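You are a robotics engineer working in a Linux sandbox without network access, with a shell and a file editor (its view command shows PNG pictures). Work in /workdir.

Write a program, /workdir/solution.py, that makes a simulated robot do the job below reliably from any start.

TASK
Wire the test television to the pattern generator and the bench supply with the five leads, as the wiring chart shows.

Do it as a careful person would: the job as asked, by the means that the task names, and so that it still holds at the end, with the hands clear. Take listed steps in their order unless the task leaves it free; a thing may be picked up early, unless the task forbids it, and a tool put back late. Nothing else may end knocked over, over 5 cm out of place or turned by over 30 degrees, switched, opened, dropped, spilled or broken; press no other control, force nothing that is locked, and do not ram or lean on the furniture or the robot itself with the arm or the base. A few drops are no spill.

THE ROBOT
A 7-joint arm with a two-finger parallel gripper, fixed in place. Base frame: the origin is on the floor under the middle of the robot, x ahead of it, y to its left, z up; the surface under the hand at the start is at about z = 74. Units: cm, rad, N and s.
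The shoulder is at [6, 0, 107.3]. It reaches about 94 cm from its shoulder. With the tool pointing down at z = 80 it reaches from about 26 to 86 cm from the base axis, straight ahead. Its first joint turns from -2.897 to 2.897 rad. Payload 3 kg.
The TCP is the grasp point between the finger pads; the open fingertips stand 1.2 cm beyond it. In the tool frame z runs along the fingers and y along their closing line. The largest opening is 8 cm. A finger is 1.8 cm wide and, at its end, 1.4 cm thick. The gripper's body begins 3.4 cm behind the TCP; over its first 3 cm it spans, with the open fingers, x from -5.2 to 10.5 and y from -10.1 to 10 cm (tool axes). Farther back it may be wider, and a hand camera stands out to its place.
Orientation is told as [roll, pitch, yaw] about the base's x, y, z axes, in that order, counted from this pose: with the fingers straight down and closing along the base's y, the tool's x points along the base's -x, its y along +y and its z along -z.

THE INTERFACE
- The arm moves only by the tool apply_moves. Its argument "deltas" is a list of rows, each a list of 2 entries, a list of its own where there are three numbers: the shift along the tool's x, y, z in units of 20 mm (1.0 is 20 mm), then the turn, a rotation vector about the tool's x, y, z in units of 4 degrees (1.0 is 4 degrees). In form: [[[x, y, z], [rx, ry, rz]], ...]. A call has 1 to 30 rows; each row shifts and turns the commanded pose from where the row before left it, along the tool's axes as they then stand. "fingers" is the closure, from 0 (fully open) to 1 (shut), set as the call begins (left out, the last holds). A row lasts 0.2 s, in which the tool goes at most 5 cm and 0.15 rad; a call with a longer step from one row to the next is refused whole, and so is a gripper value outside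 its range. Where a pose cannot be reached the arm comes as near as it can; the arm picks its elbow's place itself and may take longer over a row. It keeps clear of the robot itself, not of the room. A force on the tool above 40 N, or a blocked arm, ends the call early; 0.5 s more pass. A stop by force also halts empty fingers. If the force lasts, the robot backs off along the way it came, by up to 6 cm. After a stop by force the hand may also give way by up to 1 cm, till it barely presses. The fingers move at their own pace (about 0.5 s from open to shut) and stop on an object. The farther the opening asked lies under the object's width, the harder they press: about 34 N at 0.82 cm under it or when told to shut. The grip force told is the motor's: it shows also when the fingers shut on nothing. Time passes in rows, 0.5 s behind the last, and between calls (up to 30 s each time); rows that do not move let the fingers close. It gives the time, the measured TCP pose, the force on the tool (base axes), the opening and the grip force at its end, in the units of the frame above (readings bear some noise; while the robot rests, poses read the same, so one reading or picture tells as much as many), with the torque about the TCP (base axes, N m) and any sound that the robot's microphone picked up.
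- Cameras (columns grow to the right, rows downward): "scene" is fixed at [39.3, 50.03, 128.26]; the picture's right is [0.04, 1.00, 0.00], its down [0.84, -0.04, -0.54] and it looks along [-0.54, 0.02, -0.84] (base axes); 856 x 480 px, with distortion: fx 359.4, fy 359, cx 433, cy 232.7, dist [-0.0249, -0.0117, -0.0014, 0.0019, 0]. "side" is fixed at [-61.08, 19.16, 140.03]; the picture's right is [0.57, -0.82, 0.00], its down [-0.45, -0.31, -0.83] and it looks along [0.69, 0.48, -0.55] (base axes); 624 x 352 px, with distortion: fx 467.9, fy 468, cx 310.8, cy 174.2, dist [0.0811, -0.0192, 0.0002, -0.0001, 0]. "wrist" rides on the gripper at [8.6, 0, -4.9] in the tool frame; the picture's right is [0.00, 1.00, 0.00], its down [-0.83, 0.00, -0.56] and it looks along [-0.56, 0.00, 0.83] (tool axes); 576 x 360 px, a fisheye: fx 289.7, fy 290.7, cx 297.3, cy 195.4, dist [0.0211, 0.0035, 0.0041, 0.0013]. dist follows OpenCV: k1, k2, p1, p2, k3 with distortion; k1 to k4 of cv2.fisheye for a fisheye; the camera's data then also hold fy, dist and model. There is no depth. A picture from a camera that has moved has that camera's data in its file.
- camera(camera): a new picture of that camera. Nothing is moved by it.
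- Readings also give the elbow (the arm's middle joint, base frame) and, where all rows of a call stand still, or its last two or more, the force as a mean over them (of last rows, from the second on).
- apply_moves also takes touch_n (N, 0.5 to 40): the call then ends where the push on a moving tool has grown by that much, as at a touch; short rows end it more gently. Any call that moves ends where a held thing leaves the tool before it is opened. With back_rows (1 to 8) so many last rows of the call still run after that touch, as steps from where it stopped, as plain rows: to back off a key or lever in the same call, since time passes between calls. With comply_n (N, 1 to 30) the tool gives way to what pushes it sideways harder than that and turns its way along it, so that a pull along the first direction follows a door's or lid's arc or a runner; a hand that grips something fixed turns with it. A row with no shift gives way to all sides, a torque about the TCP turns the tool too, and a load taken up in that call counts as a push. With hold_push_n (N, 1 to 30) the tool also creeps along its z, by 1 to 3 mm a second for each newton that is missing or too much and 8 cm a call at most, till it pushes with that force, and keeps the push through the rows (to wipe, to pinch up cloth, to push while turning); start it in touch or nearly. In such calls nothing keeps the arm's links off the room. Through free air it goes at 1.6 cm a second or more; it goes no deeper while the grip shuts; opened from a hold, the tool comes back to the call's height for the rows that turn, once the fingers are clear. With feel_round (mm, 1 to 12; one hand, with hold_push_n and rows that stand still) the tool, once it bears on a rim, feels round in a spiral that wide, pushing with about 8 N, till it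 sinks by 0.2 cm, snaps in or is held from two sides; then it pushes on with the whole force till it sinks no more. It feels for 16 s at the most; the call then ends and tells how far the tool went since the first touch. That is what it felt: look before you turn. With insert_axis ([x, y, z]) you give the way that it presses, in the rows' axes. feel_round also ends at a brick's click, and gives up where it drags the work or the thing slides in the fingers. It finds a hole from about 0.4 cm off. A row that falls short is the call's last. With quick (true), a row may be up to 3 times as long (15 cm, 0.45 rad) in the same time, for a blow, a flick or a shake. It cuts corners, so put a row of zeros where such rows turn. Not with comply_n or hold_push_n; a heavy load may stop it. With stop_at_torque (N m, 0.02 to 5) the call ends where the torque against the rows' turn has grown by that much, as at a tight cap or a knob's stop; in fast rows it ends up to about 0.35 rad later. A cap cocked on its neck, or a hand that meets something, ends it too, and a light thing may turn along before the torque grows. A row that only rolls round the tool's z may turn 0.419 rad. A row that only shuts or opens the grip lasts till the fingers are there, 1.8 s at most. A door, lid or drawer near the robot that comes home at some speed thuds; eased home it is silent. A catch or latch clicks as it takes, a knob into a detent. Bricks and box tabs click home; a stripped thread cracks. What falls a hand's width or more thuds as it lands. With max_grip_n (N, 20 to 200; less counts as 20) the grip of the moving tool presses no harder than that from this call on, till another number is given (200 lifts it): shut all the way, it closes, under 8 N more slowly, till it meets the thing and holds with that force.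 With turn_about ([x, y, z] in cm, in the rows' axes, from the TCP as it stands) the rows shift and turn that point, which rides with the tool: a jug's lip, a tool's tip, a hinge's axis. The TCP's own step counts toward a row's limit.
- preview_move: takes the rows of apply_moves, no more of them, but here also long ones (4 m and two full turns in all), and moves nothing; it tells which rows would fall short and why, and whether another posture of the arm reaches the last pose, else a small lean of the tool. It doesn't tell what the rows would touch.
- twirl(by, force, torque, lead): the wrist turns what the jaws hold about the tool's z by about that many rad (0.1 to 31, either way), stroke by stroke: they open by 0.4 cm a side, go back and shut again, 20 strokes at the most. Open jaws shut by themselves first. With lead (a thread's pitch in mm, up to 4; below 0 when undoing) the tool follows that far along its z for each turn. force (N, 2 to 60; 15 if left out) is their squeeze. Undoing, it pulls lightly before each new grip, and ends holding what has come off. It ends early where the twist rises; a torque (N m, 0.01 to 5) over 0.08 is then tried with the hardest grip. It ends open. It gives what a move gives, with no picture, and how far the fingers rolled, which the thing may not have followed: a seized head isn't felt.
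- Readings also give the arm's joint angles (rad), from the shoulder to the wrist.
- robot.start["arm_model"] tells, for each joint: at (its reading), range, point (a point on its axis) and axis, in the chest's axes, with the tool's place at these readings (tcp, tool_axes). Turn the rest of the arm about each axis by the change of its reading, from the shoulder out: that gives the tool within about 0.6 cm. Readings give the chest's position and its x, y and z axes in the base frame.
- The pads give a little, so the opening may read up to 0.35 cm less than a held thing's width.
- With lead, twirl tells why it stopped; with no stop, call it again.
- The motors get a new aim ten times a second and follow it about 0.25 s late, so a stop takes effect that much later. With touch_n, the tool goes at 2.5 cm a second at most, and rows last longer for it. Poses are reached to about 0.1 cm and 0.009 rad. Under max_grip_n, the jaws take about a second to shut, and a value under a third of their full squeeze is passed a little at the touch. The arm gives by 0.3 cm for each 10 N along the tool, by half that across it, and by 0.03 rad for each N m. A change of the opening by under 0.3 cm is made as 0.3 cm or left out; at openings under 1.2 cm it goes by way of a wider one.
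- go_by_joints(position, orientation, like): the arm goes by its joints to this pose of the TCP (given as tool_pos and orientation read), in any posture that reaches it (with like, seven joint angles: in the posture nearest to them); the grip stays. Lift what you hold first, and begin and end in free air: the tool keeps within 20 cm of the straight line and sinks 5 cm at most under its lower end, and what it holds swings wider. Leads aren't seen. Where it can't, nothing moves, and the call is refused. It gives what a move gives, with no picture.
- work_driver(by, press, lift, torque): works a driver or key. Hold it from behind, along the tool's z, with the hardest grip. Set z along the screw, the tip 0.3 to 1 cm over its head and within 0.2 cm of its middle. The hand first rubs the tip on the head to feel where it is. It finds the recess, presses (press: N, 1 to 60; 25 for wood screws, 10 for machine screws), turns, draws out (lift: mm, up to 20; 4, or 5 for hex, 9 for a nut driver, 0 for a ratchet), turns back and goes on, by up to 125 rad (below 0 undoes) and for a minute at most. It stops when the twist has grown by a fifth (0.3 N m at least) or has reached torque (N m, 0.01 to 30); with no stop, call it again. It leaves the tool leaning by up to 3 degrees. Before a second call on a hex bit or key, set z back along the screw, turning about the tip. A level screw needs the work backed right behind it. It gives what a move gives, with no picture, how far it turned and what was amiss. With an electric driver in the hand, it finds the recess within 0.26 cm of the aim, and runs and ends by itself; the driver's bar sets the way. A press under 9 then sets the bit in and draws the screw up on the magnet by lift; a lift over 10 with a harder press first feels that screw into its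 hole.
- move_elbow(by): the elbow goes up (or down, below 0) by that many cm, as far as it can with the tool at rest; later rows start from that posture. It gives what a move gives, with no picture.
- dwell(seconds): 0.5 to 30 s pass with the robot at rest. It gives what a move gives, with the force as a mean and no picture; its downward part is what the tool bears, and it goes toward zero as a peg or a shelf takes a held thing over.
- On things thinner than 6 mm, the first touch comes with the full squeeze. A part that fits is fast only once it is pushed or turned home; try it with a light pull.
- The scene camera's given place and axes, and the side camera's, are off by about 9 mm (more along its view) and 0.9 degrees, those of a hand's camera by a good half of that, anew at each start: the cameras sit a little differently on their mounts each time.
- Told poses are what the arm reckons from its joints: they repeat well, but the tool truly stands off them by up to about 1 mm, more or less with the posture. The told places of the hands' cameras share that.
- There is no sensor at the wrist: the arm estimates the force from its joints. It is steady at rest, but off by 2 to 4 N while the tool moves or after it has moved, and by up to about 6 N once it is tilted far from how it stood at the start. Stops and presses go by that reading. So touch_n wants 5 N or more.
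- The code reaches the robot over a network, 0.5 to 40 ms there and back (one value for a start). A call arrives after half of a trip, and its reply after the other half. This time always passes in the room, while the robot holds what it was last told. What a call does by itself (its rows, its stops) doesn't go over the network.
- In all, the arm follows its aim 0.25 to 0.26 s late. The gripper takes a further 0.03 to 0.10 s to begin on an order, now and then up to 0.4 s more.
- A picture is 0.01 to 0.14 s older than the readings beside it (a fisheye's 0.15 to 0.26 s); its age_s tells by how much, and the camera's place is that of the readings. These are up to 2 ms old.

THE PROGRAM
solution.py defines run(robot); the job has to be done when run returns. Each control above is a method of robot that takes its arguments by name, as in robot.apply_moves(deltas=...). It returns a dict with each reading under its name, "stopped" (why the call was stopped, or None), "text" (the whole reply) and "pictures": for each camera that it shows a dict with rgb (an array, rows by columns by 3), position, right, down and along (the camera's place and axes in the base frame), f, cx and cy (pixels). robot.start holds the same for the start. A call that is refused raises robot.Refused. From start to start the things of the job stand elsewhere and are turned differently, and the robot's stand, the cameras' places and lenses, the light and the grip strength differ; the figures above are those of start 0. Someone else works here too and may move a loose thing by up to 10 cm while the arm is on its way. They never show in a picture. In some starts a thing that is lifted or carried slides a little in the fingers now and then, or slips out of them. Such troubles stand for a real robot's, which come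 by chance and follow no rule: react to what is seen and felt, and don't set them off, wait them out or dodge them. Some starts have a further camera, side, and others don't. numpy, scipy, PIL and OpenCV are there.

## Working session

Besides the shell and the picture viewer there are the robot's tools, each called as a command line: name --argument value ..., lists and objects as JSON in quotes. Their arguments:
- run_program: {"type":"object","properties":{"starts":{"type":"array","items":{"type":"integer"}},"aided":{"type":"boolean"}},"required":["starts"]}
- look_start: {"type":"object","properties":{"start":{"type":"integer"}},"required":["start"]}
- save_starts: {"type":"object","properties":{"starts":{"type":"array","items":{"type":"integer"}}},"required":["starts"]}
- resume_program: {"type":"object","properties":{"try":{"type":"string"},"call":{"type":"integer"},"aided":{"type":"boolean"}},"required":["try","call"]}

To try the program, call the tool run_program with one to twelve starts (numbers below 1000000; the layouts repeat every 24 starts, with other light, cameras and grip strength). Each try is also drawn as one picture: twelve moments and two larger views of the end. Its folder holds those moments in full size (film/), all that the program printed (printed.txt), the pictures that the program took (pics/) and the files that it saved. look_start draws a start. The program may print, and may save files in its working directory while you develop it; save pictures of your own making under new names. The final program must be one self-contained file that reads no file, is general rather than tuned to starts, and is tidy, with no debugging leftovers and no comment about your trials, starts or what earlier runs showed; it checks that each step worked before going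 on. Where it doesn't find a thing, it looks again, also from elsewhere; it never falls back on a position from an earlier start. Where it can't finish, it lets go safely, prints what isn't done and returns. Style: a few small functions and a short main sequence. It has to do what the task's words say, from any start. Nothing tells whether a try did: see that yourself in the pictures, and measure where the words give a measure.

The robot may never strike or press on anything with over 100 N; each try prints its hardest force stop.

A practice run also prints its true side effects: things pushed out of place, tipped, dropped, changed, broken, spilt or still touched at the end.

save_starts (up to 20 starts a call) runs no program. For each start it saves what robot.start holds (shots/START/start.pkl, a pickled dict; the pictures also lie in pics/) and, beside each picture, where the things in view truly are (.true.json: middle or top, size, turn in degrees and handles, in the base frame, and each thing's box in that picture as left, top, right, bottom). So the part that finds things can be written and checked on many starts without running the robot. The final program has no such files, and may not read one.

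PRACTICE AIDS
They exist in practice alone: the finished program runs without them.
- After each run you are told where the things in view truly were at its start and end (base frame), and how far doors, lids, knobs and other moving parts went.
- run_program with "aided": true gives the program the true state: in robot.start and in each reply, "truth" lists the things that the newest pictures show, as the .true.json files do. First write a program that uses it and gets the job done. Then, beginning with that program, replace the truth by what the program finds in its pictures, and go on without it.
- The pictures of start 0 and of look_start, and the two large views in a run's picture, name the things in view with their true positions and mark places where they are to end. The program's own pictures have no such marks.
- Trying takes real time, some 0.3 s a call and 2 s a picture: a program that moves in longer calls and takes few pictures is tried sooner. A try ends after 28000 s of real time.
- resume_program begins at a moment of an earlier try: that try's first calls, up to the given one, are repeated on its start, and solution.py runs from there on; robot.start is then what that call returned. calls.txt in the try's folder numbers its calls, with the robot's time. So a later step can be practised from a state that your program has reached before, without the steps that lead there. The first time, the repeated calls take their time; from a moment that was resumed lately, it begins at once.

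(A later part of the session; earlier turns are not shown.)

run_program --starts '[156,157,158,159,160,161,162,163,164,165,166,167]'

```text
start 156: the program ran to its end; ended at 565 s after 346 calls; force stops 0; side effects: none; picture: runs/050_start156/film.png
truly, at the start (base frame, cm): blue power lead middle [58.6, -4.7, 74.3]; blue power plug middle [56.0, 20.6, 74.6], turned 6.0 degrees; blue power plug middle [61.5, -30.0, 74.6], turned -174.0 degrees; black digital lead middle [67.7, -2.7, 74.3]; black digital plug middle [66.9, 22.7, 74.6], turned 2.0 degrees; black digital plug middle [68.5, -28.2, 74.6], turned -178.0 degrees; yellow video lead middle [50.5, -1.2, 74.3]; yellow video plug middle [49.5, 24.3, 74.6], turned 14.0 degrees; yellow video plug middle [51.6, -26.7, 74.6], turned -169.0 degrees; white audio lead middle [65.6, -16.7, 74.3]; white audio plug middle [64.0, 8.9, 74.6], turned 4.0 degrees; white audio plug middle [67.4, -42.4, 74.6], turned -176.0 degrees; red audio lead middle [49.8, -3.6, 74.4]; red audio plug middle [46.1, 21.3, 74.6], turned -2.0 degrees; red audio plug middle [55.7, -28.4, 74.6], turned -170.0 degrees; white spacer middle [54.7, 28.1, 74.6], turned 90.0 degrees
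truly, at the end (base frame, cm): blue power lead middle [61.0, -1.2, 76.1]; blue power plug middle [71.7, 14.3, 78.5], turned -90.0 degrees; blue power plug middle [71.7, -16.4, 78.5], turned -90.0 degrees; black digital lead middle [60.9, -7.8, 76.0]; black digital plug middle [71.6, 6.9, 78.5], turned -90.0 degrees; black digital plug middle [71.6, -23.8, 78.5], turned -90.0 degrees; yellow video lead middle [60.0, -13.5, 76.2]; yellow video plug middle [71.9, -0.5, 78.5], turned -90.0 degrees; yellow video plug middle [71.9, -27.5, 78.5], turned -90.0 degrees; white audio lead middle [59.9, -17.2, 76.1]; white audio plug middle [71.9, -4.2, 78.5], turned 90.0 degrees; white audio plug middle [71.9, -31.2, 78.5], turned 90.0 degrees; red audio lead middle [60.3, -20.4, 76.0]; red audio plug middle [71.9, -7.9, 78.5], turned -90.0 degrees; red audio plug middle [71.9, -34.9, 78.5], turned -90.0 degrees

start 157: the program ran to its end; ended at 714 s after 413 calls; force stops 0; side effects: none; picture: runs/050_start157/film.png
truly, at the start (base frame, cm): blue power lead middle [50.3, 41.7, 74.3]; blue power plug middle [31.9, 59.4, 74.6], turned 46.0 degrees; blue power plug middle [68.7, 24.2, 74.6], turned -134.0 degrees; black digital lead middle [52.9, 47.0, 74.3]; black digital plug middle [33.7, 63.7, 74.6], turned 49.0 degrees; black digital plug middle [72.1, 30.3, 74.6], turned -131.0 degrees; yellow video lead middle [37.3, 39.9, 74.3]; yellow video plug middle [17.4, 56.2, 74.6], turned 51.0 degrees; yellow video plug middle [57.0, 23.5, 74.6], turned -131.0 degrees; white audio lead middle [63.1, 45.0, 74.3]; white audio plug middle [44.5, 62.7, 74.6], turned 47.0 degrees; white audio plug middle [81.9, 27.4, 74.6], turned -133.0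 degrees; red audio lead middle [45.4, 37.5, 74.3]; red audio plug middle [28.0, 56.4, 74.6], turned 43.0 degrees; red audio plug middle [63.0, 18.7, 74.6], turned -138.0 degrees; white spacer middle [18.8, 65.6, 74.6], turned 135.0 degrees
truly, at the end (base frame, cm): blue power lead middle [44.5, 49.2, 76.1]; blue power plug middle [40.5, 67.9, 78.5], turned -44.0 degrees; blue power plug middle [62.3, 46.1, 78.5], turned -45.0 degrees; black digital lead middle [49.2, 43.8, 76.1]; black digital plug middle [45.8, 62.6, 78.5], turned -45.0 degrees; black digital plug middle [67.5, 40.9, 78.5], turned -45.0 degrees; yellow video lead middle [52.1, 39.7, 76.0]; yellow video plug middle [51.2, 57.5, 78.5], turned -45.0 degrees; yellow video plug middle [70.3, 38.5, 78.5], turned -45.0 degrees; white audio lead middle [55.7, 37.2, 75.8]; white audio plug middle [53.8, 54.9, 78.5], turned -45.0 degrees; white audio plug middle [72.9, 35.8, 78.5], turned -45.0 degrees; red audio lead middle [57.0, 35.3, 75.9]; red audio plug middle [56.4, 52.3, 78.5], turned -45.0 degrees; red audio plug middle [75.5, 33.2, 78.5], turned -45.0 degrees

start 158: the program ran to its end; ended at 614 s after 350 calls; force stops 0; side effects: none; picture: runs/050_start158/film.png
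truly, at the start (base frame, cm): blue power lead middle [60.5, -7.4, 74.3]; blue power plug middle [59.5, 18.1, 74.6], turned 3.0 degrees; blue power plug middle [61.8, -32.8, 74.6], turned -177.0 degrees; black digital lead middle [67.5, -8.8, 74.3]; black digital plug middle [66.7, 16.6, 74.6], turned 2.0 degrees; black digital plug middle [68.3, -34.3, 74.6], turned -178.0 degrees; yellow video lead middle [52.0, -3.7, 74.3]; yellow video plug middle [50.1, 21.9, 74.6], turned 4.0 degrees; yellow video plug middle [53.8, -29.3, 74.6], turned -176.0 degrees; white audio lead middle [64.2, -18.2, 74.3]; white audio plug middle [64.3, 7.5, 74.6], turned 0.0 degrees; white audio plug middle [64.3, -43.9, 74.6], turned -180.0 degrees; red audio lead middle [51.1, -13.0, 74.3]; red audio plug middle [48.8, 12.6, 74.6], turned 5.0 degrees; red audio plug middle [53.7, -38.5, 74.6], turned -175.0 degrees; white spacer middle [54.7, 23.1, 74.6], turned 90.0 degrees
truly, at the end (base frame, cm): blue power lead middle [61.1, -6.5, 76.1]; blue power plug middle [71.7, 9.4, 78.5], turned -90.0 degrees; blue power plug middle [71.7, -21.4, 78.5], turned -90.0 degrees; black digital lead middle [61.0, -12.6, 76.0]; black digital plug middle [71.6, 1.9, 78.5], turned -90.0 degrees; black digital plug middle [71.6, -28.8, 78.6], turned -90.0 degrees; yellow video lead middle [60.1, -18.2, 76.1]; yellow video plug middle [71.9, -5.5, 78.5], turned -90.0 degrees; yellow video plug middle [71.9, -32.5, 78.5], turned -90.0 degrees; white audio lead middle [60.3, -22.2, 75.9]; white audio plug middle [71.9, -9.2, 78.5], turned -90.0 degrees; white audio plug middle [71.9, -36.2, 78.5], turned -90.0 degrees; red audio lead middle [60.1, -25.6, 76.1]; red audio plug middle [71.9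, -12.9, 78.5], turned -90.0 degrees; red audio plug middle [71.9, -39.9, 78.5], turned -90.0 degrees

start 159: the program ran to its end; ended at 675 s after 403 calls; force stops 0; side effects: none; picture: runs/050_start159/film.png
truly, at the start (base frame, cm): blue power lead middle [58.4, -11.7, 74.3]; blue power plug middle [58.1, 13.8, 74.6], turned 1.0 degrees; blue power plug middle [59.0, -37.1, 74.6], turned -179.0 degrees; black digital lead middle [67.7, -17.6, 74.3]; black digital plug middle [68.1, 7.9, 74.6], turned -1.0 degrees; black digital plug middle [67.3, -43.0, 74.6], turned 179.0 degrees; yellow video lead middle [48.0, -12.1, 74.3]; yellow video plug middle [45.4, 13.5, 74.6], turned 6.0 degrees; yellow video plug middle [50.5, -37.6, 74.6], turned -174.0 degrees; white audio lead middle [63.4, -17.0, 74.3]; white audio plug middle [63.3, 8.7, 74.6], turned 0.0 degrees; white audio plug middle [63.7, -42.7, 74.6], turned -180.0 degrees; red audio lead middle [55.1, -20.0, 74.3]; red audio plug middle [56.6, 5.6, 74.6], turned -3.0 degrees; red audio plug middle [53.8, -45.7, 74.6], turned 177.0 degrees
truly, at the end (base frame, cm): blue power lead middle [63.1, -9.6, 76.5]; blue power plug middle [71.7, 9.3, 78.5], turned -90.0 degrees; blue power plug middle [71.7, -21.4, 78.5], turned -90.0 degrees; black digital lead middle [61.0, -14.2, 76.1]; black digital plug middle [71.6, 1.9, 78.5], turned -90.0 degrees; black digital plug middle [71.6, -28.8, 78.6], turned -90.0 degrees; yellow video lead middle [59.9, -19.4, 76.0]; yellow video plug middle [71.9, -5.5, 78.5], turned -90.0 degrees; yellow video plug middle [71.9, -32.5, 78.5], turned -90.0 degrees; white audio lead middle [60.4, -21.8, 75.9]; white audio plug middle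 [71.9, -9.2, 78.5], turned 90.0 degrees; white audio plug middle [71.9, -36.2, 78.5], turned 90.0 degrees; red audio lead middle [63.1, -21.6, 77.1]; red audio plug middle [71.9, -12.9, 78.5], turned -90.0 degrees; red audio plug middle [71.9, -39.9, 78.5], turned -91.0 degrees

start 160: the program ran to its end; ended at 635 s after 366 calls; force stops 0; side effects: none; picture: runs/050_start160/film.png
truly, at the start (base frame, cm): blue power lead middle [59.9, -8.6, 74.3]; blue power plug middle [59.7, 16.9, 74.6], turned 1.0 degrees; blue power plug middle [60.4, -34.0, 74.6], turned -179.0 degrees; black digital lead middle [66.5, -4.9, 74.3]; black digital plug middle [66.2, 20.5, 74.6], turned 1.0 degrees; black digital plug middle [66.9, -30.4, 74.6], turned -179.0 degrees; yellow video lead middle [48.3, -5.8, 74.3]; yellow video plug middle [47.4, 19.8, 74.6], turned 2.0 degrees; yellow video plug middle [49.2, -31.5, 74.6], turned -178.0 degrees; white audio lead middle [70.4, -20.8, 74.3]; white audio plug middle [70.0, 4.9, 74.6], turned 1.0 degrees; white audio plug middle [71.1, -46.5, 74.6], turned -179.0 degrees; red audio lead middle [54.7, -11.9, 74.3]; red audio plug middle [54.0, 13.8, 74.6], turned 2.0 degrees; red audio plug middle [55.6, -37.5, 74.6], turned -178.0 degrees
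truly, at the end (base frame, cm): blue power lead middle [61.1, -2.1, 76.1]; blue power plug middle [71.7, 14.4, 78.5], turned -90.0 degrees; blue power plug middle [71.7, -16.4, 78.5], turned -90.0 degrees; black digital lead middle [60.8, -8.5, 75.9]; black digital plug middle [71.6, 6.9, 78.5], turned -90.0 degrees; black digital plug middle [71.6, -23.7, 78.5], turned -91.0 degrees; yellow video lead middle [60.0, -14.6, 75.9]; yellow video plug middle [71.9, -0.5, 78.5], turned -90.0 degrees; yellow video plug middle [71.9, -27.5, 78.5], turned -90.0 degrees; white audio lead middle [63.1, -17.7, 75.8]; white audio plug middle [71.9, -4.2, 78.5], turned -90.0 degrees; white audio plug middle [71.9, -31.2, 78.5], turned -90.0 degrees; red audio lead middle [60.2, -20.7, 76.0]; red audio plug middle [71.9, -7.9, 78.5], turned -90.0 degrees; red audio plug middle [71.9, -34.9, 78.5], turned -90.0 degrees

start 161: the program ran to its end; ended at 678 s after 378 calls; force stops 0; side effects: none; picture: runs/050_start161/film.png
truly, at the start (base frame, cm): blue power lead middle [60.6, -7.9, 74.3]; blue power plug middle [60.3, 17.5, 74.6], turned 1.0 degrees; blue power plug middle [61.1, -33.4, 74.6], turned -179.0 degrees; black digital lead middle [68.3, -14.1, 74.3]; black digital plug middle [69.0, 11.3, 74.6], turned -1.0 degrees; black digital plug middle [67.6, -39.5, 74.6], turned 179.0 degrees; yellow video lead middle [50.9, -13.7, 74.3]; yellow video plug middle [52.8, 11.9, 74.6], turned -4.0 degrees; yellow video plug middle [49.0, -39.3, 74.6], turned 176.0 degrees; white audio lead middle [70.1, -24.6, 74.3]; white audio plug middle [69.9, 1.1, 74.6], turned 2.0 degrees; white audio plug middle [70.5, -50.3, 74.6], turned -179.0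 degrees; red audio lead middle [56.1, -18.1, 74.3]; red audio plug middle [57.3, 7.6, 74.6], turned -2.0 degrees; red audio plug middle [55.2, -43.7, 74.6], turned 178.0 degrees; white spacer middle [54.7, 23.1, 74.6], turned 90.0 degrees
truly, at the end (base frame, cm): blue power lead middle [61.6, -6.5, 76.0]; blue power plug middle [71.7, 9.4, 78.5], turned -90.0 degrees; blue power plug middle [71.7, -21.4, 78.5], turned -90.0 degrees; black digital lead middle [61.0, -14.1, 75.9]; black digital plug middle [71.6, 1.9, 78.4], turned -90.0 degrees; black digital plug middle [71.7, -28.7, 78.5], turned -90.0 degrees; yellow video lead middle [60.4, -20.3, 75.8]; yellow video plug middle [71.9, -5.5, 78.5], turned -90.0 degrees; yellow video plug middle [71.9, -32.5, 78.5], turned -90.0 degrees; white audio lead middle [61.8, -21.8, 75.7]; white audio plug middle [71.9, -9.2, 78.5], turned -90.0 degrees; white audio plug middle [71.9, -36.2, 78.5], turned -89.0 degrees; red audio lead middle [60.9, -23.9, 76.1]; red audio plug middle [71.9, -12.9, 78.5], turned -90.0 degrees; red audio plug middle [71.9, -39.9, 78.5], turned -90.0 degrees

start 162: the program ran to its end; ended at 581 s after 344 calls; force stops 0; side effects: none; picture: runs/050_start162/film.png
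truly, at the start (base frame, cm): blue power lead middle [61.1, -16.0, 74.3]; blue power plug middle [61.8, 9.4, 74.6], turned -1.0 degrees; blue power plug middle [60.6, -41.5, 74.6], turned 179.0 degrees; black digital lead middle [67.0, -12.9, 74.3]; black digital plug middle [66.8, 12.6, 74.6], turned 1.0 degrees; black digital plug middle [67.3, -38.3, 74.6], turned -179.0 degrees; yellow video lead middle [51.1, -15.6, 74.3]; yellow video plug middle [50.9, 9.9, 74.7], turned 0.0 degrees; yellow video plug middle [48.8, -40.6, 74.7], turned -173.0 degrees; white audio lead middle [64.2, -23.2, 74.3]; white audio plug middle [64.3, 2.5, 74.6], turned 0.0 degrees; white audio plug middle [64.3, -48.9, 74.6], turned -180.0 degrees; red audio lead middle [50.2, -20.1, 74.4]; red audio plug middle [42.4, 4.2, 74.6], turned 15.0 degrees; red audio plug middle [56.2, -44.9, 74.6], turned -171.0 degrees
truly, at the end (base frame, cm): blue power lead middle [61.6, -12.6, 75.9]; blue power plug middle [71.7, 4.4, 78.5], turned -90.0 degrees; blue power plug middle [71.7, -26.4, 78.6], turned -89.0 degrees; black digital lead middle [61.1, -16.7, 76.1]; black digital plug middle [71.6, -3.1, 78.5], turned -90.0 degrees; black digital plug middle [71.6, -33.7, 78.4], turned -91.0 degrees; yellow video lead middle [60.1, -23.7, 76.2]; yellow video plug middle [71.9, -10.5, 78.5], turned -90.0 degrees; yellow video plug middle [71.9, -37.5, 78.5], turned -90.0 degrees; white audio lead middle [60.4, -26.8, 76.1]; white audio plug middle [71.9, -14.2, 78.4], turned 90.0 degrees; white audio plug middle [71.9, -41.2, 78.5], turned 90.0 degrees; red audio lead middle [60.2, -30.6, 76.0]; red audio plug middle [71.9, -17.9, 78.5], turned -90.0 degrees; red audio plug middle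 [71.9, -44.9, 78.5], turned -90.0 degrees

start 163: the program ran to its end; ended at 764 s after 440 calls; force stops 0; side effects: none; picture: runs/050_start163/film.png
truly, at the start (base frame, cm): blue power lead middle [52.2, 40.3, 74.3]; blue power plug middle [33.5, 57.7, 74.6], turned 47.0 degrees; blue power plug middle [71.0, 23.2, 74.6], turned -133.0 degrees; black digital lead middle [58.3, 44.4, 74.3]; black digital plug middle [41.2, 63.2, 74.6], turned 42.0 degrees; black digital plug middle [75.4, 25.5, 74.6], turned -138.0 degrees; yellow video lead middle [45.7, 29.1, 74.3]; yellow video plug middle [25.5, 45.0, 74.6], turned 52.0 degrees; yellow video plug middle [65.9, 13.2, 74.6], turned -128.0 degrees; white audio lead middle [65.7, 32.7, 74.3]; white audio plug middle [48.6, 51.9, 74.6], turned 42.0 degrees; white audio plug middle [83.0, 13.7, 74.6], turned -138.0 degrees; red audio lead middle [52.7, 33.1, 74.3]; red audio plug middle [33.4, 50.1, 74.6], turned 49.0 degrees; red audio plug middle [72.2, 16.4, 74.6], turned -131.0 degrees
truly, at the end (base frame, cm): blue power lead middle [53.0, 41.3, 76.2]; blue power plug middle [47.6, 60.8, 78.5], turned -45.0 degrees; blue power plug middle [69.3, 39.1, 78.5], turned -46.0 degrees; black digital lead middle [56.4, 37.0, 75.9]; black digital plug middle [52.8, 55.5, 78.5], turned -45.0 degrees; black digital plug middle [74.5, 33.8, 78.5], turned -46.0 degrees; yellow video lead middle [59.4, 33.0, 76.1]; yellow video plug middle [58.3, 50.5, 78.5], turned -45.0 degrees; yellow video plug middle [77.3, 31.4, 78.5], turned -45.0 degrees; white audio lead middle [62.2, 30.8, 75.9]; white audio plug middle [60.9, 47.9, 78.5], turned -46.0 degrees; white audio plug middle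 [80.0, 28.8, 78.5], turned -45.0 degrees; red audio lead middle [63.0, 31.1, 76.5]; red audio plug middle [63.5, 45.3, 78.5], turned -45.0 degrees; red audio plug middle [82.6, 26.2, 78.5], turned -46.0 degrees

start 164: the program ran to its end; ended at 574 s after 359 calls; force stops 0; side effects: none; picture: runs/050_start164/film.png
truly, at the start (base frame, cm): blue power lead middle [61.6, -0.5, 74.3]; blue power plug middle [62.5, 25.0, 74.6], turned -2.0 degrees; blue power plug middle [61.0, -25.9, 74.6], turned 178.0 degrees; black digital lead middle [68.3, -2.7, 74.3]; black digital plug middle [67.8, 22.8, 74.6], turned 1.0 degrees; black digital plug middle [68.8, -28.1, 74.6], turned -179.0 degrees; yellow video lead middle [47.9, 6.1, 74.3]; yellow video plug middle [45.2, 31.6, 74.6], turned 6.0 degrees; yellow video plug middle [50.5, -19.5, 74.6], turned -174.0 degrees; white audio lead middle [64.2, -8.2, 74.3]; white audio plug middle [64.3, 17.5, 74.6], turned 0.0 degrees; white audio plug middle [64.3, -33.9, 74.6], turned 180.0 degrees; red audio lead middle [51.8, -3.3, 74.3]; red audio plug middle [48.2, 22.2, 74.6], turned 8.0 degrees; red audio plug middle [55.7, -28.7, 74.6], turned -172.0 degrees
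truly, at the end (base frame, cm): blue power lead middle [61.0, 3.5, 76.0]; blue power plug middle [71.7, 19.4, 78.5], turned -90.0 degrees; blue power plug middle [71.7, -11.4, 78.5], turned -90.0 degrees; black digital lead middle [61.1, -4.1, 76.0]; black digital plug middle [71.6, 11.9, 78.6], turned -90.0 degrees; black digital plug middle [71.6, -18.8, 78.5], turned -90.0 degrees; yellow video lead middle [60.0, -8.6, 76.1]; yellow video plug middle [71.9, 4.5, 78.5], turned -90.0 degrees; yellow video plug middle [71.9, -22.5, 78.5], turned -90.0 degrees; white audio lead middle [60.4, -12.9, 75.8]; white audio plug middle [71.9, 0.8, 78.5], turned -90.0 degrees; white audio plug middle [71.9, -26.2, 78.5], turned -90.0 degrees; red audio lead middle [60.2, -15.6, 76.0]; red audio plug middle [71.9, -2.9, 78.5], turned -90.0 degrees; red audio plug middle [71.9, -29.9, 78.5], turned -90.0 degrees

start 165: the program ran to its end; ended at 559 s after 336 calls; force stops 0; side effects: none; picture: runs/050_start165/film.png
truly, at the start (base frame, cm): blue power lead middle [56.1, 36.3, 74.3]; blue power plug middle [38.6, 54.8, 74.6], turned 44.0 degrees; blue power plug middle [73.8, 18.0, 74.6], turned -136.0 degrees; black digital lead middle [53.7, 50.0, 74.3]; black digital plug middle [34.6, 66.7, 74.6], turned 47.0 degrees; black digital plug middle [73.2, 33.5, 74.7], turned -134.0 degrees; yellow video lead middle [41.3, 36.9, 74.3]; yellow video plug middle [23.9, 55.8, 74.6], turned 43.0 degrees; yellow video plug middle [58.7, 18.0, 74.6], turned -137.0 degrees; white audio lead middle [66.9, 37.9, 74.3]; white audio plug middle [49.8, 57.0, 74.6], turned 42.0 degrees; white audio plug middle [84.2, 18.8, 74.6], turned -138.0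 degrees; red audio lead middle [46.1, 40.0, 74.3]; red audio plug middle [27.8, 58.0, 74.6], turned 46.0 degrees; red audio plug middle [64.6, 22.2, 74.6], turned -134.0 degrees; white spacer middle [22.3, 62.1, 74.6], turned 135.0 degrees
truly, at the end (base frame, cm): blue power lead middle [48.5, 45.2, 76.1]; blue power plug middle [44.1, 64.4, 78.5], turned -45.0 degrees; blue power plug middle [65.8, 42.6, 78.5], turned -45.0 degrees; black digital lead middle [52.6, 40.7, 76.1]; black digital plug middle [49.3, 59.1, 78.5], turned -45.0 degrees; black digital plug middle [71.0, 37.3, 78.6], turned -45.0 degrees; yellow video lead middle [55.0, 38.2, 76.1]; yellow video plug middle [54.7, 54.0, 78.5], turned -45.0 degrees; yellow video plug middle [73.8, 34.9, 78.5], turned -45.0 degrees; white audio lead middle [59.6, 32.9, 75.8]; white audio plug middle [57.3, 51.4, 78.5], turned -45.0 degrees; white audio plug middle [76.4, 32.3, 78.5], turned -45.0 degrees; red audio lead middle [60.5, 31.8, 76.3]; red audio plug middle [60.0, 48.8, 78.5], turned -45.0 degrees; red audio plug middle [79.1, 29.7, 78.5], turned -45.0 degrees

start 166: the program ran to its end; ended at 774 s after 431 calls; force stops 0; side effects: none; picture: runs/050_start166/film.png
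truly, at the start (base frame, cm): blue power lead middle [59.6, -5.6, 74.4]; blue power plug middle [57.8, 19.6, 74.6], turned 1.0 degrees; blue power plug middle [68.5, -27.6, 75.3], turned -132.0 degrees; black digital lead middle [67.0, -6.5, 74.3]; black digital plug middle [65.0, 18.8, 74.6], turned 5.0 degrees; black digital plug middle [69.1, -31.9, 74.7], turned -176.0 degrees; yellow video lead middle [48.0, -8.0, 74.3]; yellow video plug middle [46.1, 17.6, 74.6], turned 4.0 degrees; yellow video plug middle [49.9, -33.6, 74.6], turned -176.0 degrees; white audio lead middle [65.7, -18.9, 74.3]; white audio plug middle [63.4, 6.7, 74.6], turned 5.0 degrees; white audio plug middle [68.3, -44.5, 74.6], turned -175.0 degrees; red audio lead middle [58.1, -15.4, 74.4]; red audio plug middle [56.2, 9.9, 74.6], turned -2.0 degrees; red audio plug middle [59.5, -40.7, 74.6], turned -177.0 degrees
truly, at the end (base frame, cm): blue power lead middle [62.1, -3.1, 76.1]; blue power plug middle [71.7, 14.3, 78.5], turned -89.0 degrees; blue power plug middle [71.7, -16.4, 78.5], turned -90.0 degrees; black digital lead middle [61.1, -7.7, 75.7]; black digital plug middle [71.6, 6.9, 78.4], turned -91.0 degrees; black digital plug middle [71.6, -23.8, 78.5], turned -90.0 degrees; yellow video lead middle [60.0, -13.5, 76.1]; yellow video plug middle [71.9, -0.5, 78.5], turned -90.0 degrees; yellow video plug middle [71.9, -27.5, 78.5], turned -90.0 degrees; white audio lead middle [61.9, -19.7, 75.6]; white audio plug middle [71.9, -4.2, 78.5], turned -90.0 degrees; white audio plug middle [71.9, -31.2, 78.5], turned -90.0 degrees; red audio lead middle [62.1, -17.5, 76.0]; red audio plug middle [71.9, -7.9, 78.5], turned -90.0 degrees; red audio plug middle [71.9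, -34.9, 78.5], turned -91.0 degrees

start 167: the program ran to its end; ended at 754 s after 419 calls; force stops 0; side effects: none; picture: runs/050_start167/film.png
truly, at the start (base frame, cm): blue power lead middle [52.5, 40.4, 74.3]; blue power plug middle [35.1, 59.0, 74.6], turned 43.0 degrees; blue power plug middle [70.1, 22.0, 74.6], turned -137.0 degrees; black digital lead middle [63.6, 41.3, 74.3]; black digital plug middle [44.0, 57.6, 74.6], turned 50.0 degrees; black digital plug middle [83.1, 25.0, 74.6], turned -130.0 degrees; yellow video lead middle [46.9, 31.8, 74.3]; yellow video plug middle [33.3, 53.7, 74.6], turned 31.0 degrees; yellow video plug middle [60.3, 9.9, 74.6], turned -147.0 degrees; white audio lead middle [64.6, 33.7, 74.3]; white audio plug middle [45.5, 51.0, 74.6], turned 48.0 degrees; white audio plug middle [83.8, 16.7, 74.6], turned -132.0 degrees; red audio lead middle [46.0, 29.9, 74.4]; red audio plug middle [28.0, 48.1, 74.6], turned 44.0 degrees; red audio plug middle [64.6, 12.2, 74.6], turned -136.0 degrees; white spacer middle [25.9, 58.5, 74.6], turned 135.0 degrees
truly, at the end (base frame, cm): blue power lead middle [52.1, 41.4, 76.2]; blue power plug middle [47.6, 60.8, 78.5], turned -45.0 degrees; blue power plug middle [69.4, 39.1, 78.5], turned -45.0 degrees; black digital lead middle [56.8, 36.7, 76.0]; black digital plug middle [52.8, 55.5, 78.6], turned -44.0 degrees; black digital plug middle [74.5, 33.8, 78.5], turned -45.0 degrees; yellow video lead middle [59.3, 32.6, 75.9]; yellow video plug middle [58.3, 50.5, 78.5], turned -46.0 degrees; yellow video plug middle [77.4, 31.4, 78.5], turned -45.0 degrees; white audio lead middle [61.1, 32.0, 76.1]; white audio plug middle [60.9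, 47.9, 78.5], turned 135.0 degrees; white audio plug middle [80.0, 28.8, 78.5], turned 135.0 degrees; red audio lead middle [64.4, 27.8, 76.0]; red audio plug middle [63.5, 45.3, 78.5], turned -45.0 degrees; red audio plug middle [82.6, 26.2, 78.5], turned -45.0 degrees
```

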